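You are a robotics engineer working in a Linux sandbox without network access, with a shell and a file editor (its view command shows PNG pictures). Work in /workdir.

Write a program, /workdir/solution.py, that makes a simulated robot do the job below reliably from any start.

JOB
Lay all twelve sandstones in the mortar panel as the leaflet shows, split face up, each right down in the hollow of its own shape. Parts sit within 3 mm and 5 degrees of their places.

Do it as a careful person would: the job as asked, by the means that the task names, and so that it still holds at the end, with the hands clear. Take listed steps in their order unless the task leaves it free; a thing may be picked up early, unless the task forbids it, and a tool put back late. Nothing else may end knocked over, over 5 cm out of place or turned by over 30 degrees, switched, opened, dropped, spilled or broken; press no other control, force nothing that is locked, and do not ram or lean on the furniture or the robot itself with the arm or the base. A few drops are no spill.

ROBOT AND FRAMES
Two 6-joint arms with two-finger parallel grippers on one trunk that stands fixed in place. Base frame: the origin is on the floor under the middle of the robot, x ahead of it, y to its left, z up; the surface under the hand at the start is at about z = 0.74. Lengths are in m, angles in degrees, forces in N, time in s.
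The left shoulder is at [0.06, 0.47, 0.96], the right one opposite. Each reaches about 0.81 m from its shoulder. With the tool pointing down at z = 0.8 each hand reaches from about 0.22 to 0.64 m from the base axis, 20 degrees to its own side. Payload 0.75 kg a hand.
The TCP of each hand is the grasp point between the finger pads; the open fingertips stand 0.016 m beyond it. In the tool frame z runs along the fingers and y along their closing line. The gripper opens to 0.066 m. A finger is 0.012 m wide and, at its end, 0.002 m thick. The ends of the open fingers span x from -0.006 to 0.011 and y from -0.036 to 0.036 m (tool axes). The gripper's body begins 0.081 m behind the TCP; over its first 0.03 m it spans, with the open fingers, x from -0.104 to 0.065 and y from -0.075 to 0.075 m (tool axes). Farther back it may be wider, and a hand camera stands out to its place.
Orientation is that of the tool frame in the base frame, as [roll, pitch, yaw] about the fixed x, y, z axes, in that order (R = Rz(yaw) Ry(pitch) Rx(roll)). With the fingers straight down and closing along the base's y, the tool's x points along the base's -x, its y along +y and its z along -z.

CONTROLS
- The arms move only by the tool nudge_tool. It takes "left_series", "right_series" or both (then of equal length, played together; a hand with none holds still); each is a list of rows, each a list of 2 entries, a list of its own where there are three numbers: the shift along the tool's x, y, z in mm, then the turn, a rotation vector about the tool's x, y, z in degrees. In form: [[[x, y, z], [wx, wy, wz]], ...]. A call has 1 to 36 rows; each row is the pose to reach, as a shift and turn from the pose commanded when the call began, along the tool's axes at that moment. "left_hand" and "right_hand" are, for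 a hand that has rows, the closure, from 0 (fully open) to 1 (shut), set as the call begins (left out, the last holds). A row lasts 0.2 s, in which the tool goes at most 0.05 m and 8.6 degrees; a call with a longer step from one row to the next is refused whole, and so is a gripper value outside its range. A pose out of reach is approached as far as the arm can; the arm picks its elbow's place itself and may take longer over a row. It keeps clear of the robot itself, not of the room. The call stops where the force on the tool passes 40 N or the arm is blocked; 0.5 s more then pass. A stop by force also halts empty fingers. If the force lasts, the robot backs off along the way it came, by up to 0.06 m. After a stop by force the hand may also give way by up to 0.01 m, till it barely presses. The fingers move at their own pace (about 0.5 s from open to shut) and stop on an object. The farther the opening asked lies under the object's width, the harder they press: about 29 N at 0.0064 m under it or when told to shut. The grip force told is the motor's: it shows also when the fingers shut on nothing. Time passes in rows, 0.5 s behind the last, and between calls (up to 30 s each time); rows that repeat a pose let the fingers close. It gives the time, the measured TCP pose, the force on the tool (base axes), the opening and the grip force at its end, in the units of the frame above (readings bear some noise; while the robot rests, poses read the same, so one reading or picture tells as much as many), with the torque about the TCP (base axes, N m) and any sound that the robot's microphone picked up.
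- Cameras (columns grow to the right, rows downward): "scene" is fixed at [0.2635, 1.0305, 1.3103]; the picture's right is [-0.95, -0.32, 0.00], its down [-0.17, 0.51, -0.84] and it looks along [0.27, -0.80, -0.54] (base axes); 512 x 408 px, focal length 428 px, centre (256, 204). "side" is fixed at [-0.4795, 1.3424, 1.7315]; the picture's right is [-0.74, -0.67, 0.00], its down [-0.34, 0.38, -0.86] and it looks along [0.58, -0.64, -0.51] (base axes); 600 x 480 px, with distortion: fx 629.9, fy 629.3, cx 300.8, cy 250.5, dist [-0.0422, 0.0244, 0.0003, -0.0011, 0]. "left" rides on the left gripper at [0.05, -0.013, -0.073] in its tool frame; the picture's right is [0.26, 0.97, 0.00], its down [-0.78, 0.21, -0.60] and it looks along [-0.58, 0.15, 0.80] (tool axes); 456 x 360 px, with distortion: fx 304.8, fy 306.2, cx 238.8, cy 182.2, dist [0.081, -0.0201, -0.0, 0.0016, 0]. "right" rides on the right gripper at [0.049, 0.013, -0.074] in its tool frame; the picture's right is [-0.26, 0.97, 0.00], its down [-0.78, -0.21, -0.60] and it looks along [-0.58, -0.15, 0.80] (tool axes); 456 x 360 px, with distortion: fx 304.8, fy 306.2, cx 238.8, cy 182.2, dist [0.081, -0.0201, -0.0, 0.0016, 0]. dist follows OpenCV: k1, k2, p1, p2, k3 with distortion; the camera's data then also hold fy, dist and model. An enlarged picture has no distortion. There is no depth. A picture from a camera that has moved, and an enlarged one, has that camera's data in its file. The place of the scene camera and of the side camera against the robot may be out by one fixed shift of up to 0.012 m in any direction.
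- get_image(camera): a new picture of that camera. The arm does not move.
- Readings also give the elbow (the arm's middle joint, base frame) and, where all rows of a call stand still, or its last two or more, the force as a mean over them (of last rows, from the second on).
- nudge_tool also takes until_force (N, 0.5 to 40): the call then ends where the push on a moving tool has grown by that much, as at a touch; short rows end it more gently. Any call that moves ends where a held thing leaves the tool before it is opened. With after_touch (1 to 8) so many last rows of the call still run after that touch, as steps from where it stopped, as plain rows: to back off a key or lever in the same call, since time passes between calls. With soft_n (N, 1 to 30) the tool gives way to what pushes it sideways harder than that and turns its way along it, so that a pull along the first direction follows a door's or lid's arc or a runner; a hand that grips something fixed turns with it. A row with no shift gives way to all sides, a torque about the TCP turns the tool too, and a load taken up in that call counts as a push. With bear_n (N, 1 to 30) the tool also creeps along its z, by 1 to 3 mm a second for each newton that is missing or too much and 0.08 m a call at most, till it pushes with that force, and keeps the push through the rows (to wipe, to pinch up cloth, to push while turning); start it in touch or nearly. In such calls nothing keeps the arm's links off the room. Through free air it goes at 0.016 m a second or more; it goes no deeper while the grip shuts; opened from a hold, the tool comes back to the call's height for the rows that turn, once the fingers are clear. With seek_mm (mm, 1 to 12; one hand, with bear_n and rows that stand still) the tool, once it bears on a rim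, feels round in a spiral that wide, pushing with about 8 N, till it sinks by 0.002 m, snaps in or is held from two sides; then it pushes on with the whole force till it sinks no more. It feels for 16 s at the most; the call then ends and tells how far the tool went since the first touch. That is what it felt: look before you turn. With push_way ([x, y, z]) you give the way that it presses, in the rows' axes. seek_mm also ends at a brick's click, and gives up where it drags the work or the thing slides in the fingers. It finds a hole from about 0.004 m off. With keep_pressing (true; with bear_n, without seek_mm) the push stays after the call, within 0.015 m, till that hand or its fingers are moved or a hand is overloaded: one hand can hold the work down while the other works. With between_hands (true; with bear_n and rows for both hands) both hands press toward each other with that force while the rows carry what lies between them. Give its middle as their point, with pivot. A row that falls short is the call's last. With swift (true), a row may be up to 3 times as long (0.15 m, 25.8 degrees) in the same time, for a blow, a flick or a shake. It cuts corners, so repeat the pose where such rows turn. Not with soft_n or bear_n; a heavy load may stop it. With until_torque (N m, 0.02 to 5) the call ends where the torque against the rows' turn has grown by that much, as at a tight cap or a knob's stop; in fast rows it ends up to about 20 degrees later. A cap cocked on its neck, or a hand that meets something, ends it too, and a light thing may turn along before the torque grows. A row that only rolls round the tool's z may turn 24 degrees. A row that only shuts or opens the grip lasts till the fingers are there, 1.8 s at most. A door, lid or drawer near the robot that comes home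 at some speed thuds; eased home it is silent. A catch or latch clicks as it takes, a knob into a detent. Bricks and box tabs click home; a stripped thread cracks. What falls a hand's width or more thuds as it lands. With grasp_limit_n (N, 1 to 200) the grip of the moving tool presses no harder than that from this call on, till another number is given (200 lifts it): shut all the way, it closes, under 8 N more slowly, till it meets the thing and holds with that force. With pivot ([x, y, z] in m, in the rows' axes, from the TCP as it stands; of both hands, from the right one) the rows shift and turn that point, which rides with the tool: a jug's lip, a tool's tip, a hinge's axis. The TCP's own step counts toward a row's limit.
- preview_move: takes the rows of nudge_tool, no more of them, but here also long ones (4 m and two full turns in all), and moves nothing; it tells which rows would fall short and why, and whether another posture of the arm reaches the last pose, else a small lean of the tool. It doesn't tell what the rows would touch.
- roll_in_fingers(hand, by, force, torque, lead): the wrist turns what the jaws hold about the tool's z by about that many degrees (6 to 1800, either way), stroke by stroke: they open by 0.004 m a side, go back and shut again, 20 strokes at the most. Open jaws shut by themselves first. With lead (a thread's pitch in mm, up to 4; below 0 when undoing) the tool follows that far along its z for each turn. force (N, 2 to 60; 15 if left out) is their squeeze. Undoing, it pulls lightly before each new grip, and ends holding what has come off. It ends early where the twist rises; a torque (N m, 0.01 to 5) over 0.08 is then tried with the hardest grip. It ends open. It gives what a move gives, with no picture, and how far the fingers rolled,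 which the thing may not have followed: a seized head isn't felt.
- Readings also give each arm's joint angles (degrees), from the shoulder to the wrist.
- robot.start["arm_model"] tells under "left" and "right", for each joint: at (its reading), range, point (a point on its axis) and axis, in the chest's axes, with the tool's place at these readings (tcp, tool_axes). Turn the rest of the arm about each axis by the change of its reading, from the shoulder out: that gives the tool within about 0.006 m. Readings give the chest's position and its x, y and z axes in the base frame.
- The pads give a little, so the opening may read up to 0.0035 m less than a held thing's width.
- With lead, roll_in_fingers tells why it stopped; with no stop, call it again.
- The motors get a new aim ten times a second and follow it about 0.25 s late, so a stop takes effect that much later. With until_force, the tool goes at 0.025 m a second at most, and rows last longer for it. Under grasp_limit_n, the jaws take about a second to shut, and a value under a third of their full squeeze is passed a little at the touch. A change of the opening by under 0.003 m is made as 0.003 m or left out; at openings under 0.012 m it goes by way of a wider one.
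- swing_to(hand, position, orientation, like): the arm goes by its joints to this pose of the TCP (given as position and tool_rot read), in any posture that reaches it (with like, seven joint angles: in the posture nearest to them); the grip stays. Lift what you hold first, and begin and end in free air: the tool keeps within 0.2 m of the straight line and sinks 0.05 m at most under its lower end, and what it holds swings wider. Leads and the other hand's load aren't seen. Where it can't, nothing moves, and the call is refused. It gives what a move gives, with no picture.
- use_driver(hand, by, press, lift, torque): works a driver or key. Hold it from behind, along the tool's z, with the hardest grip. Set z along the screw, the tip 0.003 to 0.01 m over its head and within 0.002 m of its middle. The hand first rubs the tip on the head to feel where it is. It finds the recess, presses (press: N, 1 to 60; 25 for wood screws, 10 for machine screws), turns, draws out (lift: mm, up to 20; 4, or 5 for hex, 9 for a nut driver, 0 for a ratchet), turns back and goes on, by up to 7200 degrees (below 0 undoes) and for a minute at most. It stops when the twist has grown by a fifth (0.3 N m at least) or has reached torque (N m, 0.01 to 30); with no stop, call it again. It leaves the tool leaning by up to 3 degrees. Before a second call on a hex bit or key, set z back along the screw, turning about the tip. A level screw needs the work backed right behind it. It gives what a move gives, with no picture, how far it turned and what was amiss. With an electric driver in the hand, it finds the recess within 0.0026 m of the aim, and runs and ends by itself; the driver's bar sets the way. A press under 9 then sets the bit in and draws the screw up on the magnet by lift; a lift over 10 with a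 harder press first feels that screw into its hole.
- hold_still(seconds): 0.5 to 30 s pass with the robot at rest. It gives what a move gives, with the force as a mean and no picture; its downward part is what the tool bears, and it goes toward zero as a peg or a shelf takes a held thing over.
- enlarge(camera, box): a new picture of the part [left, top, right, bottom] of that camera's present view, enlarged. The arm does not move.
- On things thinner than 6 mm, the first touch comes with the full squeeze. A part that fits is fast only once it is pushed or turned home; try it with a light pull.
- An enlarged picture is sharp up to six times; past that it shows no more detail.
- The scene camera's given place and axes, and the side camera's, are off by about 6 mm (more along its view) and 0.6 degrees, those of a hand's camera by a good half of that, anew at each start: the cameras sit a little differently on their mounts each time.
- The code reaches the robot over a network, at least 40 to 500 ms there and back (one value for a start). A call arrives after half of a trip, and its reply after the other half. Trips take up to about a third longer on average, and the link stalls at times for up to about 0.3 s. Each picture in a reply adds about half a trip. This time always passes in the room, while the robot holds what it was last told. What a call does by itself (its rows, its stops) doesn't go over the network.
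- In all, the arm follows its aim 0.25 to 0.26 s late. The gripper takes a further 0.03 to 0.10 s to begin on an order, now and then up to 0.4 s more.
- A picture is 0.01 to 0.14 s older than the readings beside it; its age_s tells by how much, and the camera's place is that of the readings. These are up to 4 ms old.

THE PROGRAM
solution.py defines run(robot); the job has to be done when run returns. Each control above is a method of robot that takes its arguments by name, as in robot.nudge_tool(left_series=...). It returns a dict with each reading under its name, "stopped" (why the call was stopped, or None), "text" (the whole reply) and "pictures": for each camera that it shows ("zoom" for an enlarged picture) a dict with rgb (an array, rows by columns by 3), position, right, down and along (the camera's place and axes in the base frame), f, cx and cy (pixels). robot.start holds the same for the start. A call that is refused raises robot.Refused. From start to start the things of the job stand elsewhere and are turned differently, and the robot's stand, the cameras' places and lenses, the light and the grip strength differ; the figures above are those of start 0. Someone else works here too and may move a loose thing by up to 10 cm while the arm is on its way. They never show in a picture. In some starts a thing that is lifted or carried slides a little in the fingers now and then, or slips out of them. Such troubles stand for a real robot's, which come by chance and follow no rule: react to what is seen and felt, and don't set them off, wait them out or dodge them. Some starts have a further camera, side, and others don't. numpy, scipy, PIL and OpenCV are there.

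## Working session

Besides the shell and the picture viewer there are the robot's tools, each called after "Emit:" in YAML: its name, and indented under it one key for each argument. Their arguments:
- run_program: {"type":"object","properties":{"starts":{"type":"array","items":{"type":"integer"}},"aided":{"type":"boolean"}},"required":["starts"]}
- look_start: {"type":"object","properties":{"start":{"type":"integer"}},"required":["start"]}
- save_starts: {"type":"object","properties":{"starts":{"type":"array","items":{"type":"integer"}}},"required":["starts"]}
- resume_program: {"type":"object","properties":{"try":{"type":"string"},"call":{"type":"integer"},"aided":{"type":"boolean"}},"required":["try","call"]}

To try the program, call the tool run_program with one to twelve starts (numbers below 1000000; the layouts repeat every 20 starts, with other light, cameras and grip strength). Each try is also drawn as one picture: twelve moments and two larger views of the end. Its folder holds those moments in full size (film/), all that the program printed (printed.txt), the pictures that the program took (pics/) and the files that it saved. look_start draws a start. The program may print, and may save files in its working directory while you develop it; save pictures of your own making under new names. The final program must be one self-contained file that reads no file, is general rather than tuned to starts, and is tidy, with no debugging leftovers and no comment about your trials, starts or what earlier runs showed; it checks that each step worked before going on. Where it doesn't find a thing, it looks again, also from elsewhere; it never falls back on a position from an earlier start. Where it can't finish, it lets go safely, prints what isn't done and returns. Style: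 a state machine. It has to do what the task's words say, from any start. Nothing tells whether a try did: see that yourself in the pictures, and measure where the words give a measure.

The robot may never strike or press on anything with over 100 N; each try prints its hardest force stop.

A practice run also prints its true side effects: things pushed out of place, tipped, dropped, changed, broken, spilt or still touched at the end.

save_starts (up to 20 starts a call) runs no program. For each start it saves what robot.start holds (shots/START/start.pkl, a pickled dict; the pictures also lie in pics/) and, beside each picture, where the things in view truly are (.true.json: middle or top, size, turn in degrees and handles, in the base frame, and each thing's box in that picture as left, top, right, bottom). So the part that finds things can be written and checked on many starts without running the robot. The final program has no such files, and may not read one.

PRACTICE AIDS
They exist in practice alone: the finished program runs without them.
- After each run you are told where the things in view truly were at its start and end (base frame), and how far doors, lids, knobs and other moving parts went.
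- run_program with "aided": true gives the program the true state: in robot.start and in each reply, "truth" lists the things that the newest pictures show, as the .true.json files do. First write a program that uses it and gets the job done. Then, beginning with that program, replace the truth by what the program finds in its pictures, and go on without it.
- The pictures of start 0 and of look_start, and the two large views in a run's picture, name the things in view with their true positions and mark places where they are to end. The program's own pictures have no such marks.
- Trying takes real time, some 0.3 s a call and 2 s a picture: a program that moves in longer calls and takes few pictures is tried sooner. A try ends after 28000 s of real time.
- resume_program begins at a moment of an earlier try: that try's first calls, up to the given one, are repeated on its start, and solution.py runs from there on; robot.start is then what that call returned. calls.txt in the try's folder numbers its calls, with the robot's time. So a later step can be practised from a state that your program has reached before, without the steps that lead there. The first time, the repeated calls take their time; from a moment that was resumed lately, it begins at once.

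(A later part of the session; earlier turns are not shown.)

```bash
cd /workdir; cat src/c_vision.py
```

```text
# ---------------------------------------------------------------------------------------------
# Pictures, and fitting a drawing to them
# ---------------------------------------------------------------------------------------------

class View:
    """An undistorted picture with the pose of its camera."""

    def __init__(self, picture):
        self.rgb = np.asarray(picture["rgb"])
        self.log = np.log(self.rgb.astype(np.float32) + 12.0)
        self.f = float(picture["f"])
        self.centre = np.array([picture["cx"], picture["cy"]], float)
        axes = np.c_[picture["right"], picture["down"], picture["along"]]
        self.told = pose(Rotation.from_matrix(axes).as_matrix(), picture["position"])
        self.camera = self.told
        self.clear = np.ones(self.rgb.shape[:2], np.uint8)

    @property
    def eye(self):
        return self.camera[:3, 3]

    def grain(self):
        """How strong an edge the picture's noise usually feigns."""
        slope = cv2.Sobel(cv2.GaussianBlur(self.log, (0, 0), 0.7, sigmaY=2.0), cv2.CV_32F, 1, 0, ksize=1, scale=1.25)
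        return float(np.median(colour_change(slope - cv2.GaussianBlur(slope, (0, 0), 3.5))))

    def project(self, points):
        c = apply(inv(self.camera), points)
        return self.centre + self.f * c[..., :2] / np.maximum(c[..., 2:], 1e-3)

    def sample(self, image, pixels):
        pixels = np.float32(pixels)
        grid = pixels.reshape(-1, pixels.shape[-2], 2)
        values = cv2.remap(image, grid, None, cv2.INTER_LINEAR, borderMode=cv2.BORDER_REPLICATE)
        return values.reshape(pixels.shape[:-1] + image.shape[2:])

    def shows(self, pixels, border=2):
        """Which pixels lie in the picture and are not behind the fingers."""
        height, width = self.clear.shape
        column, row = np.rint(np.clip(pixels, -1, 1e4)).astype(int).T
        inside = (column >= border) & (column < width - border) & (row >= border) & (row < height - border)
        return inside & (self.clear[np.clip(row, 0, height - 1), np.clip(column, 0, width - 1)] > 0)

    def colours(self, points):
        """Log colours of those of the points that are in view."""
        pixels = self.project(points)
        return self.sample(self.log, pixels)[self.shows(pixels)]

    def from_above(self, corner, size, z, cell):
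        """The plane at height z as a map (rows along y), and where that map is known."""
        plane = np.array([[cell, 0, corner[0]], [0, cell, corner[1]], [0, 0, z], [0, 0, 1]])
        lens = np.array([[self.f, 0, self.centre[0]], [0, self.f, self.centre[1]], [0, 0, 1]])
        H = lens @ inv(self.camera)[:3] @ plane
        shape = tuple(int(round(s / cell)) for s in size)
        flags = cv2.INTER_LINEAR | cv2.WARP_INVERSE_MAP
        fine = H @ np.array([[0.5, 0, -0.25], [0, 0.5, -0.25], [0, 0, 1]])
        image = cv2.warpPerspective(self.log, fine, (2 * shape[0], 2 * shape[1]), flags=flags,
                                    borderMode=cv2.BORDER_REPLICATE)
        known = cv2.warpPerspective(self.clear, H, shape, flags=flags) > 0
        columns, rows = np.meshgrid(np.arange(shape[0]), np.arange(shape[1]))
        ahead = H[2, 0] * columns + H[2, 1] * rows + H[2, 2] > 0.01
        return cv2.resize(image, shape, interpolation=cv2.INTER_AREA), known & ahead


EDGE_CONTRAST = np.array([0.10, 0.06, 0.022, 0.022, 0.022, 0.2])  # per kind: what counts as a clear edge
EDGE_SPREAD = np.array([0.2, 0.4, 0.6, 0.4, 0.3, 0.3]) / 1000     # per kind: how true it runs


PAR = dict(w=0.0009, r=0.001, sl=1)
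def colour_change(d):
    """Size of a change of log colour; changes of hue count more than those of brightness."""
    grey = d.mean(-1, keepdims=True)
    return np.sqrt(grey[..., 0] ** 2 + 4.0 * ((d - grey) ** 2).sum(-1))


class EdgeSearch:
    """The edges in a picture that lie near a body's drawn edges.

    A choosy search takes only edges that have the body's own colour on their inner side, which
    keeps a stone apart from the ribs behind it.
    """

    def __init__(self, body, T, view, reach, hidden_by, choosy):
        edges = body.edges
        points = apply(T, edges.points)
        facing = np.einsum("nfk,nk->nf", edges.faces @ T[:3, :3].T, unit(view.eye - points))
        pixels = view.project(points)
        seen = (facing.max(1) > 0.12) & view.shows(pixels)
        seen &= (edges.kind != FRAME_EDGE) | (facing[:, 0] < 0)
        for other, other_pose in hidden_by:
            seen &= ~other.hides(other_pose, view.eye, points, 0.002)
        along = view.project(points + 0.001 * edges.along @ T[:3, :3].T) - pixels
        scale = view.f / norm(points - view.eye, axis=1)
        seen &= norm(along, axis=1) > 0.0002 * scale
        self.view, self.count = view, int(seen.sum())
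        self.points, self.kind = edges.points[seen], edges.kind[seen]
        self.lengthwise = abs(edges.along[seen, 0]) > 0.7
        self.pixels, self.scale = pixels[seen], scale[seen]
        along = along[seen]
        self.normal = unit(np.c_[-along[:, 1], along[:, 0]])
        self.weight = np.minimum(norm(along, axis=1) / (PAR['w'] * self.scale), 1.0)
        rough = ((view.project(points[seen] + PAR['r'] * T[:3, 2]) - self.pixels) * self.normal).sum(1)
        self.floor = np.sqrt(0.35 ** 2 + (EDGE_SPREAD[self.kind] * self.scale) ** 2 + rough ** 2 * (self.kind == TOP_EDGE))
        self.own = None
        if self.count and choosy:
            second = (facing[seen, 1] > facing[seen, 0]) | (self.kind == TOP_EDGE)
            inward = -np.where(second[:, None], edges.faces[seen, 0], edges.faces[seen, 1]) @ T[:3, :3].T
            inside = np.array([view.project(points[seen] + (reach + by) * inward) for by in (0.001, 0.002, 0.003)])
            self.own = view.sample(view.log, inside).mean(0)
            self.normal *= np.where(((inside[0] - self.pixels) * self.normal).sum(1) < 0, -1, 1)[:, None]
        if self.count:
            self.find(along, reach)

    def find(self, along, reach):
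        """Keep the three clearest changes of colour across each point of the drawing."""
        half = int(np.clip(reach * np.median(self.scale), 3, 40) * 2) + 8
        steps = np.arange(-half, half + 1) * 0.5
        across = self.pixels[:, None] + steps[None, :, None] * self.normal[:, None]
        profile = np.mean([self.view.sample(self.view.log, across + mm * along[:, None])
                           for mm in (-1.6, -0.8, 0.0, 0.8, 1.6)], axis=0)
        sharp = 5.0 * gaussian_filter1d(profile, 1.8, axis=1, order=1, mode="nearest")
        soft = 5.0 * gaussian_filter1d(profile, 7.0, axis=1, order=1, mode="nearest")
        strength = np.minimum(colour_change(sharp - soft), colour_change(sharp))
        ribs = self.kind == RIB_EDGE
        strength[ribs] = np.maximum(sharp[ribs, :, 2], 0.0)
        left, mid, right = strength[:, :-2], strength[:, 1:-1], strength[:, 2:]
        peaks = np.where((mid >= left) & (mid > right), mid, 0.0)
        peaks[:, :4] = peaks[:, -4:] = 0.0
        own = np.ones_like(peaks) if self.own is None else self.own_colour(profile)[:, 1:-1]
        best = np.argsort(-peaks * own, axis=1)[:, :3]
        a, b, c, height, own = (np.take_along_axis(v, best, 1) for v in (left, mid, right, peaks, own))
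        self.offsets = steps[best + 1] + 0.25 * np.clip((c - a) / np.maximum(2 * b - a - c, 1e-6), -1, 1)
        contrast = np.maximum(EDGE_CONTRAST[self.kind], 2.5 * self.view.grain)
        contrast = np.maximum(contrast[:, None], 0.3 * (height * own)[:, :1])
        self.clarity = own / (1.0 + (contrast / np.maximum(height, 1e-6)) ** 4)

    def own_colour(self, profile):
        """For each step across a stone's edge: how much the colour just inside it is the stone's own."""
        inner = np.minimum(np.arange(profile.shape[1]) + 7, profile.shape[1] - 1)
        change = gaussian_filter1d(profile, 2.0, axis=1, mode="nearest")[:, inner] - self.own[:, None]
        shade = change.mean(-1)
        hue = norm(0.08 * shade[..., None] - np.diff(change), axis=-1)
        error = np.where((self.kind == TOP_EDGE)[:, None], np.hypot(hue / 0.07, shade / 0.55), hue / 0.1)
        return 1.0 / (1.0 + error ** 4)

    def pull(self, T, blur):
        """Normal equations that draw the body toward the edges, and each point's support."""
        M = inv(self.view.camera) @ T
        c = apply(M, self.points)
        depth = np.maximum(c[:, 2:], 0.01)
        pixels = self.view.centre + self.view.f * c[:, :2] / depth
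        miss = self.offsets - ((pixels - self.pixels) * self.normal).sum(1)[:, None]
        spread = np.hypot(self.floor, blur * self.scale)
        likely = self.clarity * np.exp(-0.5 * (miss / (1.5 * spread[:, None])) ** 2)
        share = self.weight[:, None] * likely / (likely.sum(1, keepdims=True) + 0.15)
        push = np.c_[self.normal, -(self.normal * c[:, :2] / depth).sum(1)] * self.view.f / depth
        push = push @ M[:3, :3]
        J = np.c_[np.cross(self.points, push), push] / (2.0 * spread[:, None])
        return (J.T * share.sum(1)) @ J, J.T @ ((share * miss).sum(1) / (2.0 * spread)), likely.max(1)


class Fit:
    """A body's pose as fitted to the edges in some views, starting from and held near a guess.

    slack: information on how well the views agree; each may then see the body a little aside.
    support: the share of the drawn edges in view that the pictures confirm;
    seen: how many points of the drawing were in view; info: how sure the pictures are of the pose.
    """

    def __init__(self, body, views, guess, hold, reaches, hidden_by=(), held=False, slack=weights(0.01, 0.00001)):
        self.body, self.pose = body, guess
        choosy = held or any(other is PANEL and over_panel(T, guess[:3, 3]) for other, T in hidden_by)
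        self.support, self.seen, self.info = 0.0, 0, np.zeros((6, 6))
        self.aside = {view: np.zeros(6) for view in views}
        for stage, reach in enumerate(reaches):
            searches = [EdgeSearch(body, self.pose_in(view), view, reach, hidden_by, choosy) for view in views]
            self.searches = [s for s in searches if s.count]
            self.seen = sum(s.count for s in self.searches)
            if self.seen < 8:
                self.support = 0.0
                return
            last = stage == len(reaches) - 1
            for blur in reach * np.array([0.25, 0.15, 0.0, 0.0] if last else [0.45, 0.35, 0.25, 0.15]):
                self.improve(guess, hold, slack, blur)

    def pose_in(self, view):
        return self.pose @ twist_pose(self.aside[view])

    def improve(self, guess, hold, slack, blur):
        """One step of Gauss and Newton, with each view's share of it eliminated."""
        pulls = [s.pull(self.pose_in(s.view), blur) for s in self.searches]
        self.info, force, parts = np.zeros((6, 6)), -hold @ pose_twist(inv(guess) @ self.pose), []
        for search, (info, pull, _) in zip(self.searches, pulls):
            give = inv(info + slack)
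            parts.append((search.view, give @ (pull - slack @ self.aside[search.view]), give @ info))
            self.info += info - info @ parts[-1][2]
            force += pull - info @ parts[-1][1]
        step = np.linalg.solve(self.info + hold, force)
        self.pose = self.pose @ twist_pose(step)
        for view, own, shared in parts:
            self.aside[view] += own - shared @ step
        self.supports = np.concatenate([p[2] for p in pulls])
        self.weight = np.concatenate([s.weight for s in self.searches])
        self.support = float(np.average(self.supports, weights=self.weight))

    @property
    def score(self):
        """The support, marked down where little of the body is in view."""
        return self.support * self.seen / (self.seen + 5.0)

    @property
    def weakest(self):
        """The support of the lengthwise edges or that of the others, whichever is less."""
        if self.seen < 8:
            return 0.0
        lengthwise = np.concatenate([search.lengthwise for search in self.searches])
        return min((np.average(self.supports[part], weights=self.weight[part]) for part in (lengthwise, ~lengthwise)
                    if self.weight[part].sum() >= 6), default=self.support)


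def strongest(score, count, apart):
    """Rows and columns of the highest peaks of a map."""
    peaks = (score >= cv2.dilate(score, np.ones((apart, apart), np.uint8))) & (score > 0)
    rows, columns = np.nonzero(peaks)
    order = np.argsort(-score[rows, columns])[:count]
    return list(zip(rows[order], columns[order]))


def search_panel(view, hidden_by=(), near=None):
    """Look for the pattern of the ribs anywhere on the table, or round a pose; the best Fit."""
    cell, radius = 0.003, 0.21
    middle, half = ((0.5, 0.1), np.array([0.5, 0.7])) if near is None else (near[:2, 3], np.full(2, 0.33))
    image, known = view.from_above(middle - half, 2 * half, RIB_Z, cell)
    blue = image[..., 2]
    ridges = np.minimum(cv2.morphologyEx(blue, cv2.MORPH_TOPHAT, np.ones((5, 5), np.uint8)), 0.4)
    ridges = cv2.GaussianBlur(ridges * known, (0, 0), 1.0)
    n = int(radius / cell)
    found = []
    for yaw in np.arange(0.0, 360.0, 4.0) if near is None else yaw_of(near) + np.arange(-12.0, 13.0, 3.0):
        ribs, field = np.zeros((2, 2 * n + 1, 2 * n + 1), np.float32)

        def corners(outline):
            return np.int32(np.rint(outline @ rot(Z, yaw)[:2, :2].T / cell) + n)

        cv2.polylines(ribs, [corners(inset(s.hollow, -HALF_RIB)) for s in STONES], True, 1.0, 2)
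        cv2.fillConvexPoly(field, corners(PANEL_OUTLINE), 1.0)
        score = cv2.matchTemplate(ridges, ribs / ribs.sum() - field / field.sum(), cv2.TM_CCORR)
        for row, column in strongest(score, 2, 9):
            x, y = middle - half + (np.array([column, row]) + n) * cell
            found.append((score[row, column], flat(x, y, RIB_Z, yaw)))
    found.sort(key=lambda item: -item[0])
    fits = [Fit(PANEL, [view], T, weights(6.0, 0.03), (0.02, 0.014, 0.009, 0.005, 0.003),
                [(body, T @ place) for body, place in hidden_by]) for _, T in found[:6]]
    return max(fits, key=lambda fit: fit.support * min(fit.seen, 200), default=None)


def edge_maps(image, known):
    """For normals at 0, 6, 12 ... 174 degrees: how clearly an edge runs by each cell of a map."""
    grey = image.mean(2, keepdims=True)
    channels = np.concatenate([grey, 2.0 * (image - grey)], 2)
    channels = cv2.GaussianBlur(channels, (0, 0), 0.6) - cv2.GaussianBlur(channels, (0, 0), 3.0)
    dx, dy = (cv2.Sobel(channels, cv2.CV_32F, *order, scale=0.125) for order in ((1, 0), (0, 1)))
    xx, xy, yy = (cv2.GaussianBlur(v.sum(2), (0, 0), 0.8) for v in (dx * dx, dx * dy, dy * dy))
    known = cv2.erode(np.uint8(known), np.ones((3, 3), np.uint8))
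    maps = []
    for angle in np.radians(np.arange(0, 180, 6)):
        c, s = float(np.cos(angle)), float(np.sin(angle))
        across = xx * c * c + 2 * xy * c * s + yy * s * s
        clear = (across - 6.0 * (xx + yy - across)) / (xx + yy + 0.025 ** 2)
        maps.append(cv2.GaussianBlur(np.maximum(clear, 0.0) * known, (0, 0), 0.8))
    return maps


def colour_error(colour, samples):
    """How far log colours (less the ribs' grey) are from a stone's; shade makes them warmer."""
    shade = samples.mean(-1) - TINTS[colour][2]
    hue = -np.diff(samples) - TINTS[colour][:2] + 0.08 * shade[..., None]
    return np.hypot(norm(hue, axis=-1) / 0.022, shade / np.where(shade < 0, 0.35, 0.15))


def face_error(stone, views, T):
    """The colour error of a stone's split face at pose T; up to about 2 is usual."""
    samples = np.concatenate([np.zeros((0, 3)), *(view.colours(apply(T, stone.face)) - view.grey for view in views)])
    return colour_error(stone.colour, np.median(samples, axis=0)) if len(samples) >= 3 else np.inf


def outline_scores(stone, maps, box, yaws, cell):
    """How well a stone's outline matches the edge maps, for each yaw and each cell of a box."""
    left, top, width, height = box
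    along = np.roll(stone.outline, -1, 0) - stone.outline
    points = (stone.outline[:, None] + np.linspace(0.1, 0.9, 5)[:, None] * along[:, None]).reshape(-1, 2)
    normals = np.repeat(np.degrees(np.arctan2(stone.sides[:, 1], stone.sides[:, 0])), 5)
    scores = np.zeros((len(yaws), height, width), np.float32)
    for score, yaw in zip(scores, yaws):
        cells = np.rint(points @ rot(Z, yaw)[:2, :2].T / cell).astype(int) + [left, top]
        for (x, y), normal in zip(cells, np.rint((normals + yaw) / 6).astype(int) % 30):
            score += maps[normal][y:y + height, x:x + width]
    return scores / len(points)


def stone_guesses(view, stones, z):
    """Poses at which stones match the patches of their colour, if their split faces are at height z."""
    cell, size, border, yaws = 0.002, 0.6, 32, np.arange(0, 360, 6)
    ray = view.camera[:3, :3] @ [0.0, -0.1, 1.0]
    corner = (view.eye + ray * (z - view.eye[2]) / min(ray[2], -0.3))[:2] - size / 2
    image, known = view.from_above(corner, (size, size), z, cell)
    maps, smooth = edge_maps(image, known), cv2.blur(image, (3, 3)) - view.grey
    for colour in TINTS:
        alike = cv2.blur(np.float32(known & (colour_error(colour, smooth) < 3.0)), (11, 11))
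        patches = np.pad(np.uint8(alike > 0.6)[border:-border, border:-border], border)
        for *box, area in cv2.connectedComponentsWithStats(patches)[2][1:]:
            left, top, width, height = box
            for stone in (stone for stone in stones if stone.colour == colour and area > 25):
                scores = outline_scores(stone, maps, box, yaws, cell) * patches[top:top + height, left:left + width]
                for _ in range(3):
                    k, row, column = np.unravel_index(scores.argmax(), scores.shape)
                    if scores[k, row, column] > 0.1:
                        x, y = corner + np.array([left + column, top + row]) * cell
                        yield stone, flat(x, y, z - stone.height, yaws[k])
                    near = np.s_[max(row - 12, 0):row + 13, max(column - 12, 0):column + 13]
                    scores[(abs(wrap(yaws - yaws[k])) < 30, *near)] = 0.0


def showing(views, point):
    """The nearest few views that have this point in sight."""
    views = [view for view in views if view.shows(view.project(point + 0.02 * np.array([X, -X, Y, -Y]))).sum() > 1]
    return sorted(views, key=lambda view: norm(view.eye - point))[:3]


def fit_stone(stone, views, guess, hidden_by, level=False):
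    """Fit a loose stone near a guess, and rate the fit by its edges and colour."""
    views = showing(views, apply(guess, stone.height * Z))
    hold = weights((0.3, 0.3, 10.0) if level else 12.0, 0.012)
    fit = Fit(stone, views, guess, hold, (0.013, 0.008, 0.005, 0.0025), hidden_by, slack=weights(0.3 * PAR['sl'], 0.0012 * PAR['sl']))
    fit.merit = fit.score - 0.015 * min(face_error(stone, views, fit.pose), 9.0) ** 2 + 0.03 * (tilt_of(fit.pose) < 2.0)
    lowest = apply(fit.pose, stone.corners)[:, 2].min()
    fit.merit -= max(TABLE_Z - 0.009 - lowest, lowest - RIB_Z - 0.035, 0.0) / 0.03
    return fit


def best_first(fits):
    return sorted(fits, key=lambda fit: -fit.merit)


def leaning_fits(fit, stones, views, hidden_by):
    """Try every stone of about the right colour at a fit's place, turned and leaning every way."""
    face = levelled(fit.pose @ shift(z=fit.body.height))
    leans = [np.eye(4), *(turn(rot(Z, way) @ X, 18.0) for way in range(0, 360, 72))]
    return [fit_stone(stone, views, face @ lean @ flat(0.0, 0.0, -stone.height, yaw), hidden_by)
            for stone in stones if face_error(stone, views, fit.pose) < 3.0
            for lean in leans for yaw in range(0, 360, 30)]


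def recognise(views, stones, known, wanted_at, heights, hidden_by, thorough):
    """Find stones in views, at the places that wanted_at accepts.

    known: stones with their last poses; heights: those at which split faces are looked for.
    Returns the Fit of each stone found, and the best Fit at each place that looks like a stone.
    """
    guesses = []
    for stone, T in [*known, *(guess for view in views for z in heights for guess in stone_guesses(view, stones, z))]:
        if wanted_at(T[:3, 3]) and not any(stone is other and norm(T[:3, 3] - U[:3, 3]) < 0.008
                                           and T[:3, 0] @ U[:3, 0] > 0.97 for other, U in guesses):
            guesses.append((stone, T))
    fits = [fit_stone(stone, views, T, hidden_by, level=tilt_of(T) < 1.0) for stone, T in guesses]
    places, rest = [], best_first(fit for fit in fits if fit.merit > 0.25)
    while rest:
        here = [fit for fit in rest if norm(fit.pose[:2, 3] - rest[0].pose[:2, 3]) < 0.034]
        rest = [fit for fit in rest if fit not in here]
        more = [fit_stone(fit.body, views, fit.pose, hidden_by) for fit in here[:3]]
        best = best_first(here + more)[0]
        if thorough and best.merit < 0.75:
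            more += leaning_fits(best, stones, views, hidden_by)
        fits += more
        places.append(best_first(here + more)[0])
    found = {}
    for fit in best_first(fits):
        if fit.merit > 0.5 and fit.body not in found and wanted_at(fit.pose[:3, 3]) and all(
                norm(fit.pose[:2, 3] - other.pose[:2, 3]) > 0.034 for other in found.values()):
            found[fit.body] = fit
    return found, places
```

```bash
cd /workdir; cat src/d_arm.py src/e_table.py
```

```text
# ---------------------------------------------------------------------------------------------
# The arms
# ---------------------------------------------------------------------------------------------

SAG = np.array([0.0, 0.136, 0.135, 0.6, 0.5, 0.0])         # degrees that a joint yields per N m
FRICTION = np.array([0.25, 0.8, 0.52, 0.1, 0.1, 0.35])     # degrees by which it trails its aim
FAST, CARRY, SLOW, CREEP = 0.035, 0.018, 0.005, 0.002      # tool travel per row
LEAST_ROOM = np.array([3.0, 1.0, 8.0, 3.0, 3.0, 3.0])     # degrees to a joint's limit in any plan
AMPLE_ROOM = np.array([10.0, 8.0, 22.0, 50.0, 20.0, 15.0])
FULL_VIEW = (0, 0, 456, 360)


class Interrupted(Exception):
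    """A move ended before its last row."""


class Arm:
    """One arm with its gripper and camera.

    The joints read a constant offset from where they are, and come to rest short of their aim
    by sag and friction.  Poses given to and by this class are true ones; it aims past the goal.
    """

    def __init__(self, robot, side):
        self.robot, self.side = robot, side
        self.offsets, self.mount_error, self.tips = np.zeros(6), np.eye(4), shift(*FINGERTIPS)
        self.trim = {-1: np.zeros(6), 1: np.zeros(6)}
        self.load, self.aim, self.grey = 0.0, None, None
        self.home = hand_pose((0.33, SHOULDER[side][1], 0.98))
        self.read(robot.start)
        self.mount = inv(self.told) @ View(robot.start["pictures"][side]).told

    def read(self, reply):
        side = self.side
        self.q = np.delete(reply[side + "_joint angles"], 2) * JOINT_SIGNS[side]
        axes = Rotation.from_euler("xyz", reply[side + "_tool_rot"], degrees=True).as_matrix()
        self.told = pose(axes, reply[side + "_position"])
        self.opening = reply[side + "_opening"]
        self.reply = reply

    @property
    def hand(self):
        side, q = self.side, self.q
        return forward(side, q + self.offsets) @ inv(forward(side, q)) @ self.told @ self.tips

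    def hand_at(self, q):
        return forward(self.side, q + self.offsets) @ self.tips

    def joints_for(self, T):
        """Joint readings at which the hand has this pose; None if there are none."""
        q = inverse(self.side, T @ inv(self.tips))
        return None if q is None else q - self.offsets

    def strain(self, *poses, slack=False):
        """0 if the arm takes these poses with ease, more near its limits, infinite beyond."""
        worst = 0.0
        for T in poses:
            q = self.joints_for(T)
            if not within_limits(q, 0.0 if slack else LEAST_ROOM):
                return np.inf
            room = np.minimum(q - JOINT_LOW, JOINT_HIGH - q)
            worst = max(worst, 3.0 * (np.maximum(1.0 - room / AMPLE_ROOM, 0.0) ** 2).sum())
        return worst

    def swing(self, T):
        """Go to a pose in free air; this also tells where the motors' aim is."""
        q = self.joints_for(T)
        aim = q - SAG * gravity_torque(self.side, q, self.load)
        target = forward(self.side, aim)
        angles = Rotation.from_matrix(target[:3, :3]).as_euler("xyz", degrees=True)
        like = np.insert(aim * JOINT_SIGNS[self.side], 2, 0.0)
        self.read(self.robot.swing_to(hand=self.side, position=target[:3, 3].tolist(),
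                                      orientation=angles.tolist(), like=like.tolist()))
        self.aim = aim

    def send(self, aims, **options):
        """Play these aims for the joints, one a row."""
        poses = [forward(self.side, q) for q in (self.aim, *aims)]
        rows = []
        for a, b in zip(poses, poses[1:]):
            step = pose_twist(inv(a) @ b)
            parts = int(max(norm(step[:3]) / 0.145, norm(step[3:]) / 0.048)) + 1
            rows += [a @ twist_pose(step * (k + 1) / parts) for k in range(parts)]
        for first in range(0, len(rows), 36):
            origin = rows[first - 1] if first else poses[0]
            steps = [pose_twist(inv(origin) @ T) for T in rows[first:first + 36]]
            series = [[(1000 * s[3:]).tolist(), np.degrees(s[:3]).tolist()] for s in steps]
            self.read(self.robot.nudge_tool(**{self.side + "_series": series}, **options))
            short = [key for key in self.reply if "out of reach" in key]
            if self.reply["stopped"] or short:
                self.aim = self.q.copy()
                raise Interrupted(self.reply["stopped"] or short[0])
        self.aim = aims[-1]

    def follow(self, path, least=0.1):
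        """Lead the joints along a path; returns the way that each of them turned last."""
        at, aim, aims, heading = self.q.copy(), self.aim.copy(), [], np.zeros(6)
        for q in path:
            moving = abs(q - at) > least
            heading[moving], at[moving] = np.sign(q - at)[moving], q[moving]
            trim = np.where(heading > 0, self.trim[1], self.trim[-1])
            lag = SAG * gravity_torque(self.side, q, self.load) - heading * FRICTION + trim
            aim = np.where(moving, q - lag, aim)
            aims.append(aim)
        self.send(aims + aims[-1:])
        return heading

    def way_to(self, T, shares, bow=0.0):
        goal = self.joints_for(T)
        if not within_limits(goal, -1.5):
            raise Interrupted("out of reach")
        return joint_path(self.side, self.q, goal, shares, bow)

    def go(self, T, pace=FAST, bow=0.0, learn=False):
        """Move to a pose, easing in and out; with learn, note by how much each joint missed."""
        rough = [forward(self.side, q) for q in self.way_to(T, np.linspace(0.0, 1.0, 21), bow)]
        steps = np.array([pose_twist(inv(a) @ b) for a, b in zip(rough, rough[1:])])
        length = np.maximum(norm(steps[:, 3:], axis=1), 0.2 * norm(steps[:, :3], axis=1)).sum()
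        s = np.linspace(0.0, 1.0, int(1.3 * length / pace) + 4)[1:]
        path = self.way_to(T, s - 0.7 * np.sin(2 * np.pi * s) / (2 * np.pi), bow)
        heading = self.follow(path)
        if learn:
            for way, trim in self.trim.items():
                trim += np.where(heading == way, np.clip(0.5 * (self.q - path[-1]), -0.2, 0.2), 0.0)
                np.clip(trim, -0.8, 0.8, out=trim)

    def is_at(self, T, tolerance):
        """Whether the hand is within tolerance of a pose; it may be twice as far off in height."""
        hand = self.hand
        return (norm((hand[:3, 3] - T[:3, 3]) * [1.0, 1.0, 0.45]) < tolerance
                and np.degrees(norm(pose_twist(inv(hand) @ T)[:3])) < 750.0 * tolerance)

    def settle(self, T, tolerance=0.0011, tries=5):
        """Move to a pose in free air and correct until the hand is there."""
        for _ in range(tries):
            if self.is_at(T, tolerance):
                break
            self.go(T, SLOW, learn=True)

    def lift_clear(self, height):
        """After a stop: raise the hand by its shoulder joint, and find the motors' aim again."""
        rise = max(height - self.hand[2, 3], 0.0)
        if self.strain(raised(self.hand, rise), slack=True) < np.inf:
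            self.go(raised(self.hand, rise), CARRY)
        else:
            self.follow([self.q - [0.0, 100.0 * rise * share, 0.0, 0.0, 0.0, 0.0] for share in (0.25, 0.5, 0.75, 1.0)])
        self.swing(self.hand_at(np.clip(self.q, JOINT_LOW, JOINT_HIGH)))

    def grip(self, opening, rows=4):
        closure = float(np.clip(1.0 - opening / FULL_OPENING, 0.0, 1.0))
        self.send([self.aim] * rows, **{self.side + "_hand": closure})

    def camera_at(self, q, told):
        """True pose of the camera, from the joint readings and the pose that was told for it."""
        return forward(self.side, q + self.offsets) @ self.mount_error @ inv(forward(self.side, q)) @ told

    def look(self):
        view = View(self.robot.enlarge(camera=self.side, box=list(FULL_VIEW))["pictures"]["zoom"])
        view.arm, view.q, view.opening = self, self.q, self.opening
        self.place_view(view)
        return view

    def place_view(self, view, margin=0.0015):
        """Give a view the true poses of its camera and the hand, and blank out the fingers."""
        view.camera, view.grey = self.camera_at(view.q, view.told), self.grey
        view.hand = view.camera @ inv(self.mount) @ inv(self.mount_error) @ self.tips
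        view.clear[:] = 1
        for part in both_fingers(FINGER, view.opening):
            hull = cv2.convexHull(np.int32(np.clip(view.project(apply(view.hand, part)), -9999, 9999)))
            cv2.fillConvexPoly(view.clear, hull, 0)
            cv2.polylines(view.clear, [hull], True, 0, int(2 * margin * view.f / 0.09) + 1)

    def find_fingers(self, views):
        """Locate the fingertips in some of this camera's views; whether that worked."""
        in_hand = [copy.copy(view) for view in views]
        for view in in_hand:
            view.camera, view.clear = self.mount_error @ self.mount, np.ones_like(view.clear)
        fit = Fit(OpenFingers(), in_hand, shift(*FINGERTIPS), weights(0.2, 0.006), (0.008, 0.005, 0.003, 0.0015))
        self.tips = shift(*fit.pose[:3, 3])
        return fit.support > 0.4

    def find_grey(self, sightings):
        """Take the colour of the mortar ribs as this camera's neutral grey."""
        ribs = np.concatenate([at_height(inset(stone.hollow, -HALF_RIB), 0.0) for stone in STONES])
        self.grey = np.median(np.concatenate([view.colours(apply(fit.pose, ribs)) for view, fit in sightings]), 0)

    def pose_to_see(self, point, yaw, pitch, distance):
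        """A tool pose from which the camera sees the point clear of the open fingers."""
        T = hand_pose((0.0, 0.0, 0.0), yaw, pitch)
        sight = self.mount[:3, 3] - FINGERTIPS + distance * unit(self.mount[:3, :3] @ [0.0, -0.1, 1.0])
        T[:3, 3] = point - T[:3, :3] @ sight
        return T


OFFSET_SPREAD = np.array([0.8, 0.8, 0.8, 2.0, 2.0, 3.5])
MOUNT_SPREAD = np.array([0.005, 0.005, 0.005, 0.004, 0.004, 0.004])


def calibrate(arms, sightings, panel):
    """Fit the joint offsets, the camera mounts and the panel's place to views of the panel.

    sightings: pairs of a view and the panel's Fit in it.  Returns the panel's pose and those
    sightings that agree with the result.
    """
    floor = inv(weights(0.1, 0.0006))
    seen = [(view, inv(view.camera) @ fit.pose,
             np.linalg.cholesky(inv(inv(fit.info + weights(10.0, 0.1)) + floor)).T) for view, fit in sightings]

    def adopt(x):
        for arm, values in zip(arms, x[3:].reshape(-1, 12)):
            arm.offsets, arm.mount_error = values[:6] * OFFSET_SPREAD, twist_pose(values[6:] * MOUNT_SPREAD)
        return panel @ flat(0.02 * x[0], 0.02 * x[1], 0.0, 2.0 * x[2])

    def errors(x):
        to_panel = inv(adopt(x))
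        return np.reshape([scale @ pose_twist(to_panel @ view.arm.camera_at(view.q, view.told) @ relative)
                           for view, relative, scale in seen], (-1, 6))

    x, sightings = np.zeros(3 + 12 * len(arms)), list(sightings)
    while seen:
        x = least_squares(lambda x: np.r_[errors(x).ravel(), x], x, loss="soft_l1", f_scale=2.0, max_nfev=30).x
        misfit = norm(errors(x), axis=1) / np.sqrt(6)
        note('   misfit', misfit) #dbg
        if misfit.max() < 2.0:
            break
        del seen[misfit.argmax()], sightings[misfit.argmax()]
    return adopt(x), sightings


def calibration_poses(arm, panel, count):
    """Poses high over the panel that differ as much as possible in every joint."""
    random = np.random.default_rng(0)
    poses, joints = [], []
    for _ in range(4000):
        T = arm.pose_to_see(panel[:3, 3] + [*random.uniform(-0.05, 0.05, 2), 0.0], random.uniform(-180, 180),
                            random.uniform(-30, 25), random.uniform(0.22, 0.48))
        q = arm.joints_for(T)
        if 0.865 < T[2, 3] < 1.04 and 0.28 < T[0, 3] < 0.58 and within_limits(q, 6.0) and q[2] < 125 and q[4] > 25:
            poses.append(T)
            joints.append(q / [15.0, 20.0, 25.0, 25.0, 25.0, 60.0])
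    if not poses:
        return []
    joints = np.array(joints)
    chosen = [int(norm(joints - joints.mean(0), axis=1).argmin())]
    while len(chosen) < min(count, len(poses)):
        chosen.append(int(norm(joints[:, None] - joints[chosen], axis=2).min(1).argmax()))
    return [poses[k] for k in chosen[:1] + sorted(chosen[1:], key=lambda k: joints[k, 5])]


# ---------------------------------------------------------------------------------------------
# What is on the table
# ---------------------------------------------------------------------------------------------

BOARD_Z = TABLE_Z + BOARD_HEIGHT
TRAVEL_Z, CARRY_Z = 0.83, 0.808    # lowest point of the hand on its way, empty and with a stone
WORK_CORNER, WORK_SIZE, WORK_CELL = np.array([0.2, -0.45]), np.array([0.6, 1.25]), 0.005


class Table:
    """Where the panel and the stones were last seen, and where the table top is bare."""

    def __init__(self):
        self.panel, self.loose, self.laid = None, {}, []
        self.bare = None

    def stones(self, without=None):
        """Stones with their poses."""
        stones = [*self.loose.items(), *((stone, self.panel @ stone.seat) for stone in self.laid)]
        return [(stone, T) for stone, T in stones if stone is not without]

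    def bodies(self, without=None):
        return [(PANEL, self.panel), *self.stones(without)]

    def room_to_surroundings(self, points, leaflet=0.3):
        """Distance from the robot's stand and from the leaflet, which leans behind the panel."""
        x, y, z = points.T
        beside = -np.inf if self.panel is None else abs(y - self.panel[1, 3]) - leaflet
        return min(np.maximum(x - 0.2, z - 0.845).min(), np.maximum(0.7 + 0.5 * (z - TABLE_Z) - x, beside).min())

    def room(self, points, without=None):
        """How far the nearest of the points is from anything that they should not touch."""
        middle, spread = points.mean(0), norm(np.ptp(points, axis=0))
        gaps = [points[:, 2].min() - BOARD_Z, self.room_to_surroundings(points), PANEL.distance(self.panel, points).min()]
        gaps += [stone.distance(T, points).min() - 0.001 for stone, T in self.stones(without)
                 if norm(T[:3, 3] - middle) < spread + 0.07]
        return min(gaps)

    def fits_hand(self, T, opening, without=None):
        """Whether the hand, opened so far, touches nothing at this pose."""
        return (self.room(apply(T, np.concatenate(both_fingers(FINGER, opening))), without) > 0.001
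                and self.room(apply(T, HAND_BODY), without) > 0.008)

    def could_lie_at(self, point):
        """Whether the middle of a loose stone's underside could be at this point."""
        x, y, z = abs(apply(inv(self.panel), point) - [0.0, 0.0, -PANEL_HEIGHT])
        in_frame = z < PANEL_HEIGHT - 0.006 and -0.025 < max([x, y] - PANEL_OUTLINE[2]) < 0.01
        in_stone = any(norm(apply(self.panel, stone.seat[:3, 3]) - point) < 0.022 for stone in self.laid)
        return self.room_to_surroundings(point[None], leaflet=0.18) > -0.02 and not in_frame and not in_stone

    def note(self, stone, T):
        """A loose stone has been seen at pose T, so no other lies there."""
        self.loose = {other: U for other, U in self.loose.items() if norm(U[:3, 3] - T[:3, 3]) > 0.03}
        self.loose[stone] = levelled(T) if tilt_of(T) < 3.5 else T

    def is_seated(self, stone, T):
        """Whether a stone at pose T is right down in its hollow."""
        error = inv(self.panel @ stone.seat) @ T
        moved = apply(error, stone.top) - stone.top
        return moved[:, 2].max() < 0.004 and norm(moved[:, :2].mean(0)) < 0.003 and abs(yaw_of(error)) < 4.5

    def map_bare(self, views):
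        """Note for each cell of the work area how far the bare table top reaches round it."""
        maps = [view.from_above(WORK_CORNER, WORK_SIZE, TABLE_Z, WORK_CELL) for view in views]
        hues = np.array([-np.diff(image - view.grey) for (image, _), view in zip(maps, views)])
        known = np.array([known for _, known in maps])
        wooden = known & (norm(hues - np.median(hues[known], axis=0), axis=-1) < 0.15)
        bare = np.pad(np.uint8(wooden.sum(0) > 0.6 * known.sum(0)), 1)
        self.bare = WORK_CELL * cv2.distanceTransform(cv2.medianBlur(bare, 3), cv2.DIST_L2, 5)[1:-1, 1:-1]

    def bare_round(self, points):
        cells = np.rint((points[:, :2] - WORK_CORNER) / WORK_CELL).astype(int)
        columns, rows = np.clip(cells, 0, np.array(self.bare.shape[::-1]) - 1).T
        return self.bare[rows, columns]

    def free_spots(self, stone):
        """Places on the bare table where this stone could lie any way round."""
        spots = at_height(lattice(WORK_CORNER, WORK_CORNER + WORK_SIZE, 0.025), TABLE_Z + 0.02)
        free = self.bare_round(spots) > stone.radius + 0.012
        for body, T in self.bodies(without=stone):
            free &= body.distance(T, spots) > stone.radius + 0.02
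        return spots[free, :2]


def viewpoint(arm, table, point, distance, unlike=None):
    """A pose from which an arm's camera sees a point well, from another side than a given pose."""
    options = []
    for yaw in range(-180, 180, 20):
        for pitch in (-48, -38, -28, -18, -8, 2, 12, 22):
            for far in (1.0, 1.25, 1.5):
                T = arm.pose_to_see(point, yaw, pitch, far * distance)
                cost = arm.strain(T) + min(((pitch + 12) / 18) ** 2, 1.2 if pitch < 0 else 9.0) + 5.0 * (far - 1.0)
                if cost < np.inf and T[2, 3] > TRAVEL_Z:
                    cost += abs(arm.joints_for(T) - arm.q).max() / 150
                    if unlike is not None:
                        cost += 5.0 * max(0.0, unlike[:2, 0] @ T[:2, 0])
                    options.append((cost, T))
    options.sort(key=lambda option: option[0])
    return next((T for _, T in options if table.room(apply(T, HAND_BODY)) > 0.03), None)
```

```bash
cd /workdir; cat src/f_plan.py
```

```text
# ---------------------------------------------------------------------------------------------
# Choosing grips.  A cost rates how awkward something is; what can't be done costs infinity.
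# ---------------------------------------------------------------------------------------------

RELEASE_GAP = 0.005   # by which the fingers open inside the joints between the stones
DETOUR_COST = 3.0     # of putting a stone down on the table and taking it anew
PULL_COST = 7.0       # laying that is more awkward than this calls for drawing the panel nearer
PULL_LIMIT = 0.036    # by no more than this
PUSH_COST = 7.0       # a grip that is more awkward than this calls for turning the stone first


class Grip:
    """A way to take a stone by its two parallel sides.

    hand: the pose of the hand in the stone's frame; skew and roll turn it out of square with
    the stone, which then has to give as the fingers shut.
    """

    def __init__(self, stone, flip, pitch, along, height, skew=0.0, roll=0.0):
        tip = np.array([along, stone.mid_y, height + 0.003 * abs(np.sin(np.radians(pitch)))])
        self.square = hand_pose(tip, flip, pitch)
        self.hand = about(tip, turn(Z, skew) @ turn(X, roll)) @ self.square
        self.depth = stone.height - tip[2]
        self.cost = (pitch / 24) ** 2 + (along / 0.011) ** 2 + abs(skew) / 3 + abs(roll) / 2


@functools.cache
def grips(stone, laying):
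    """Shallow and square grips for laying, or any grips for fetching; the easiest first."""
    first, last = stone.outline[[0, 3], 0].max() + 0.012, stone.outline[[1, 2], 0].min() - 0.012
    alongs = np.unique(np.clip(0.006 * np.arange(-4, 5), first, last))
    pitches = (-30, -24, -16, -8, 0, 8, 16, 24, 30, 35, 40, 44, 48)
    if laying:
        ways = [(0.0155, 0, 0)]
    else:
        ways = itertools.product((0.011, 0.0155), (0, -8, 8, -16, 16, -24, 24), (0, -6, 6, -12, 12))
    options = [Grip(stone, flip, pitch, along, *way)
               for way in ways for flip in (0, 180) for pitch in pitches for along in alongs]
    return sorted(options, key=lambda grip: grip.cost - grip.depth)


def way_out(hand):
    """The direction in which open fingers leave a stone: as near to upward as they can."""
    return unit(Z - hand[2, 1] * hand[:3, 1])


def put_cost(arm, table, stone, hand, slack=False):
    """Cost of bringing a stone down to this pose of the hand, and of letting go there.

    With slack, the margins that a plan keeps for errors of measurement may be used up.
    """
    cost = arm.strain(hand, raised(hand, 0.055), slack=slack)
    if cost < np.inf and table.fits_hand(raised(hand, 0.002 * slack), stone.width + RELEASE_GAP, stone):
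        return cost
    return np.inf


def plan_lay(arm, table, stone, hold, slack=False):
    """Cost of laying a stone that has pose hold in the hand, and its pose in the panel's frame.

    Where the arm can't reach otherwise, the stone comes down with one long side first.
    """
    best = np.inf, None
    for roll in (0, -3, 3, -6, 6):
        if abs(roll) < best[0]:
            rise = stone.width / 2 * np.sin(np.radians(abs(roll)))
            seat = stone.seat @ shift(z=rise) @ about(stone.mid_y * Y, turn(X, roll))
            cost = abs(roll) + put_cost(arm, table, stone, table.panel @ seat @ inv(hold), slack)
            best = min(best, (cost, seat), key=lambda option: option[0])
    return best


def ways_to_lay(arms, table, stone, within=2.5):
    """Cost, arm and grip of the easiest ways to lay a stone, wherever it may come from."""
    ways, least = [], np.inf
    for grip in grips(stone, True):
        if grip.cost > least + within:
            break
        for arm in arms:
            cost = grip.cost + plan_lay(arm, table, stone, inv(grip.hand))[0]
            ways.append((cost, arm, grip))
            least = min(least, cost)
    return sorted((way for way in ways if way[0] < least + within), key=lambda way: way[0])


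def lay_cost(arms, table, stone):
    return min((way[0] for way in ways_to_lay(arms, table, stone, 1e-6)), default=np.inf)


def pick_opening(table, stone, place, grip):
    """The widest opening with which the fingers get round a stone at this place, or None."""
    hand = place @ grip.hand
    for opening in (FULL_OPENING, stone.width + 0.016, stone.width + 0.008):
        fingers = apply(hand, np.concatenate(both_fingers(FINGER, opening)))
        if (opening <= FULL_OPENING and stone.distance(place, fingers).min() > 0.0015
                and all(table.fits_hand(shift(*back * way_out(hand)) @ hand, opening, stone) for back in (0.0, 0.02))):
            return opening
    return None


def plan_pick(arms, table, stone, detour_cost, avoid=()):
    """Arm, grip and opening for taking a stone; one that can go on to lay it unless that is awkward."""
    place, best, plan = table.loose[stone], np.inf, None
    detour = detour_cost + min(lay_cost(arms, table, stone), 20.0)
    for laying in (True, False):
        for grip in grips(stone, laying):
            base = grip.cost + (0.0 if laying else detour)
            if base >= best:
                break
            hand = place @ grip.hand
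            for arm in arms:
                cost = base + arm.strain(hand, raised(hand, 0.05))
                cost += sum(3.0 for failed in avoid if norm(failed.hand - grip.hand) < 0.2)
                if laying and cost < best:
                    cost += plan_lay(arm, table, stone, inv(grip.hand))[0]
                opening = pick_opening(table, stone, place, grip) if cost < best else None
                if opening:
                    best, plan = cost, (arm, grip, opening)
    return plan


def plan_set_down(arm, arms, table, stone, hold):
    """A pose on the bare table for a held stone, from which it can then be taken for laying."""
    ways = ways_to_lay(arms, table, stone)[:12] or [(0.0, arm, grips(stone, True)[0])]
    ends = np.array([arm.hand[:2, 3], (table.panel @ stone.seat)[:2, 3]])
    spots = sorted((3.0 * norm(ends - spot, axis=1).sum(), *spot) for spot in table.free_spots(stone))
    leans = [(0.0, np.eye(4))] + [(angle / 3, turn(axis, way * angle))
                                  for angle in (10, 20, 30) for axis in (X, Y) for way in (-1, 1)]
    best, plan = np.inf, None
    for (awkward, lean), (far, x, y) in itertools.product(leans, spots):
        for yaw in range(0, 360, 30) if awkward + far + ways[0][0] < best else ():
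            place = flat(x, y, TABLE_Z, yaw)
            release = raised(place @ lean, -apply(lean, stone.foot)[:, 2].min())
            first = awkward + far + put_cost(arm, table, stone, release @ inv(hold))
            for cost, other, grip in ways:
                if first + cost < best:
                    cost += first + other.strain(place @ grip.hand, raised(place @ grip.hand, 0.06))
                    if cost < best and pick_opening(table, stone, place, grip):
                        best, plan = cost, release
    return plan


def bearing(arm, point):
    """Direction and distance of a point from an arm's shoulder, seen from above."""
    x, y = (point - SHOULDER[arm.side])[:2]
    return np.degrees(np.arctan2(y, x)), np.hypot(x, y)


def taking_cost(arm, table, stone, place):
    """Cost of the easiest square grip at a place; failing one, a measure of how far off it is."""
    heading, distance = bearing(arm, place[:3, 3])
    best = 9.0 + abs(wrap(2.0 * (yaw_of(place) - heading))) / 16 + max(distance - 0.68, 0.0) / 0.008
    for grip in itertools.takewhile(lambda grip: grip.cost < best, grips(stone, True)):
        cost = grip.cost + arm.strain(place @ grip.hand, raised(place @ grip.hand, 0.05))
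        if cost < best and pick_opening(table, stone, place, grip):
            best = cost
    return best


def slides(stone, place):
    """Points on a stone's sides, each with the poses that it takes when pushed there in 5 mm steps."""
    for a, b, side in zip(stone.top, np.roll(stone.top, -1, 0), stone.sides):
        for spot in (a + 0.012 * unit(b - a), (a + b) / 2, b - 0.012 * unit(b - a)):
            lever, gyration = np.cross(side, spot)[2], 0.55 * stone.radius
            push = 0.005 / (1.0 + (lever / gyration) ** 2)
            step = flat(*-push * side, np.degrees(push * lever / gyration ** 2))
            yield spot, side, [place @ np.linalg.matrix_power(step, k) for k in range(13)]


def push_course(arm, table, stone, spot, side, places):
    """Cost and poses of the shut fingers that push a stone through these places."""
    top, heading = apply(places[0], spot)[2], bearing(arm, places[0][:3, 3])[0]
    for depth, aside, pitch in itertools.product((0.012, 0.007), (0, -20, 20), (0, -15, 15, 25, 31, 36, 40, 44, 48)):
        upright = hand_pose((0.0, 0.0, max(top - depth, BOARD_Z + 0.007)), heading + aside, pitch)
        fingers = apply(upright, np.concatenate(both_fingers(FINGER, 0.0)))
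        fingers = fingers[fingers[:, 2] < max(top, upright[2, 3]) + 0.002, :2]
        course = []
        for place, gap in [(places[0], 0.007), *((place, 0.0) for place in places)]:
            outward = unit(place[:2, :3] @ side)
            course.append(shift(*apply(place, spot)[:2] + (gap - (fingers @ outward).min()) * outward) @ upright)
        cost = arm.strain(*course[::3], course[-1], raised(course[0], 0.03))
        if cost < 5.0 and all(table.fits_hand(T, 0.0, stone) for T in (*course[::3], course[-1])):
            return 0.5 * cost + (pitch / 35) ** 2 + (upright[2, 3] + 0.012 - top) / 0.004, course
    return np.inf, None


def plan_push(arm, table, stone, failed):
    """A course of the shut fingers that eases the taking of a stone, and its pose afterwards."""
    start = table.loose[stone]
    best, plan = taking_cost(arm, table, stone, start) + 1.0, None
    for spot, side, places in slides(stone, start):
        for count in (4, 7, 10, 13):
            end = levelled(places[count - 1], max(start[2, 3], BOARD_Z) if tilt_of(start) > 5.0 else None)
            corners = apply(end, stone.corners)
            cost, course = push_course(arm, table, stone, spot, side, places[:count])
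            if course is None or table.room_to_surroundings(corners) < min(
                    table.room_to_surroundings(apply(start, stone.corners)), 0.0):
                break
            cost += count / 10 + sum(4.0 for T in failed if norm(T[:2, 3] - course[0][:2, 3]) < 0.012)
            cost += 2.0 * ((table.bare_round(end[None, :3, 3])[0] > 0.0) != (end[2, 3] < TABLE_Z + 0.006))
            cost += 3.0 * any(body.distance(T, corners).min() < 0.0 for body, T in table.bodies(without=stone))
            if cost < best:
                cost += taking_cost(arm, table, stone, end)
                if cost < best:
                    best, plan = cost, (course, end)
    return plan


def plan_pull(arms, table, stones, home):
    """A short shift of the panel from its first place that eases the laying of these stones."""
    rim = at_height(np.concatenate([np.linspace(a, b, 12) for a, b in
                                    zip(PANEL_OUTLINE, np.roll(PANEL_OUTLINE, -1, 0))]), -0.005)
    best, plan = sum(min(lay_cost(arms, table, stone), 20.0) for stone in stones) - 2.0, None
    for way in range(0, 360, 20):
        moved = copy.copy(table)
        moved.panel = pose(table.panel[:3, :3], home[:3, 3] + PULL_LIMIT * rot(Z, way) @ X)
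        points = apply(moved.panel, rim)
        ahead = points[PANEL.distance(table.panel, points) > 0.02]
        if (len(ahead) == 0 or table.bare_round(ahead).min() > 0.0) and all(
                stone.distance(T, points).min() > 0.005 for stone, T in table.loose.items()):
            cost = sum(min(lay_cost(arms, moved, stone), 20.0) for stone in stones)
            if cost < best:
                best, plan = cost, moved.panel[:3, 3] - table.panel[:3, 3]
    return plan


def plan_hook(arms, table, way):
    """Arm and hand pose for drawing the panel along by a corner of an empty hollow."""
    local, heading = table.panel[:2, :2].T @ way[:2], np.degrees(np.arctan2(way[1], way[0]))
    options = []
    for stone in (stone for stone in STONES if stone not in table.laid):
        walls = -inward_normals(stone.hollow)
        for k, corner in enumerate(inset(stone.hollow, 0.01)):
            if np.linalg.solve(np.c_[walls[k], walls[k - 1]], local).min() > -0.15 and corner @ local > 0.02:
                aside = abs(corner[0] * local[1] - corner[1] * local[0])
                for arm, (flip, pitch) in itertools.product(arms, ((0, 10), (180, -10))):
                    hand = hand_pose(apply(table.panel, [*corner, -0.01]), heading + flip, pitch)
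                    if table.fits_hand(raised(hand, 0.013), 0.0):
                        strain = arm.strain(hand, raised(hand, 0.07), shift(*0.08 * way) @ hand)
                        options.append((aside / 0.01 + strain, arm, hand))
    cost, arm, hand = min(options, key=lambda option: option[0], default=(np.inf, None, None))
    return (arm, hand) if cost < np.inf else None
```

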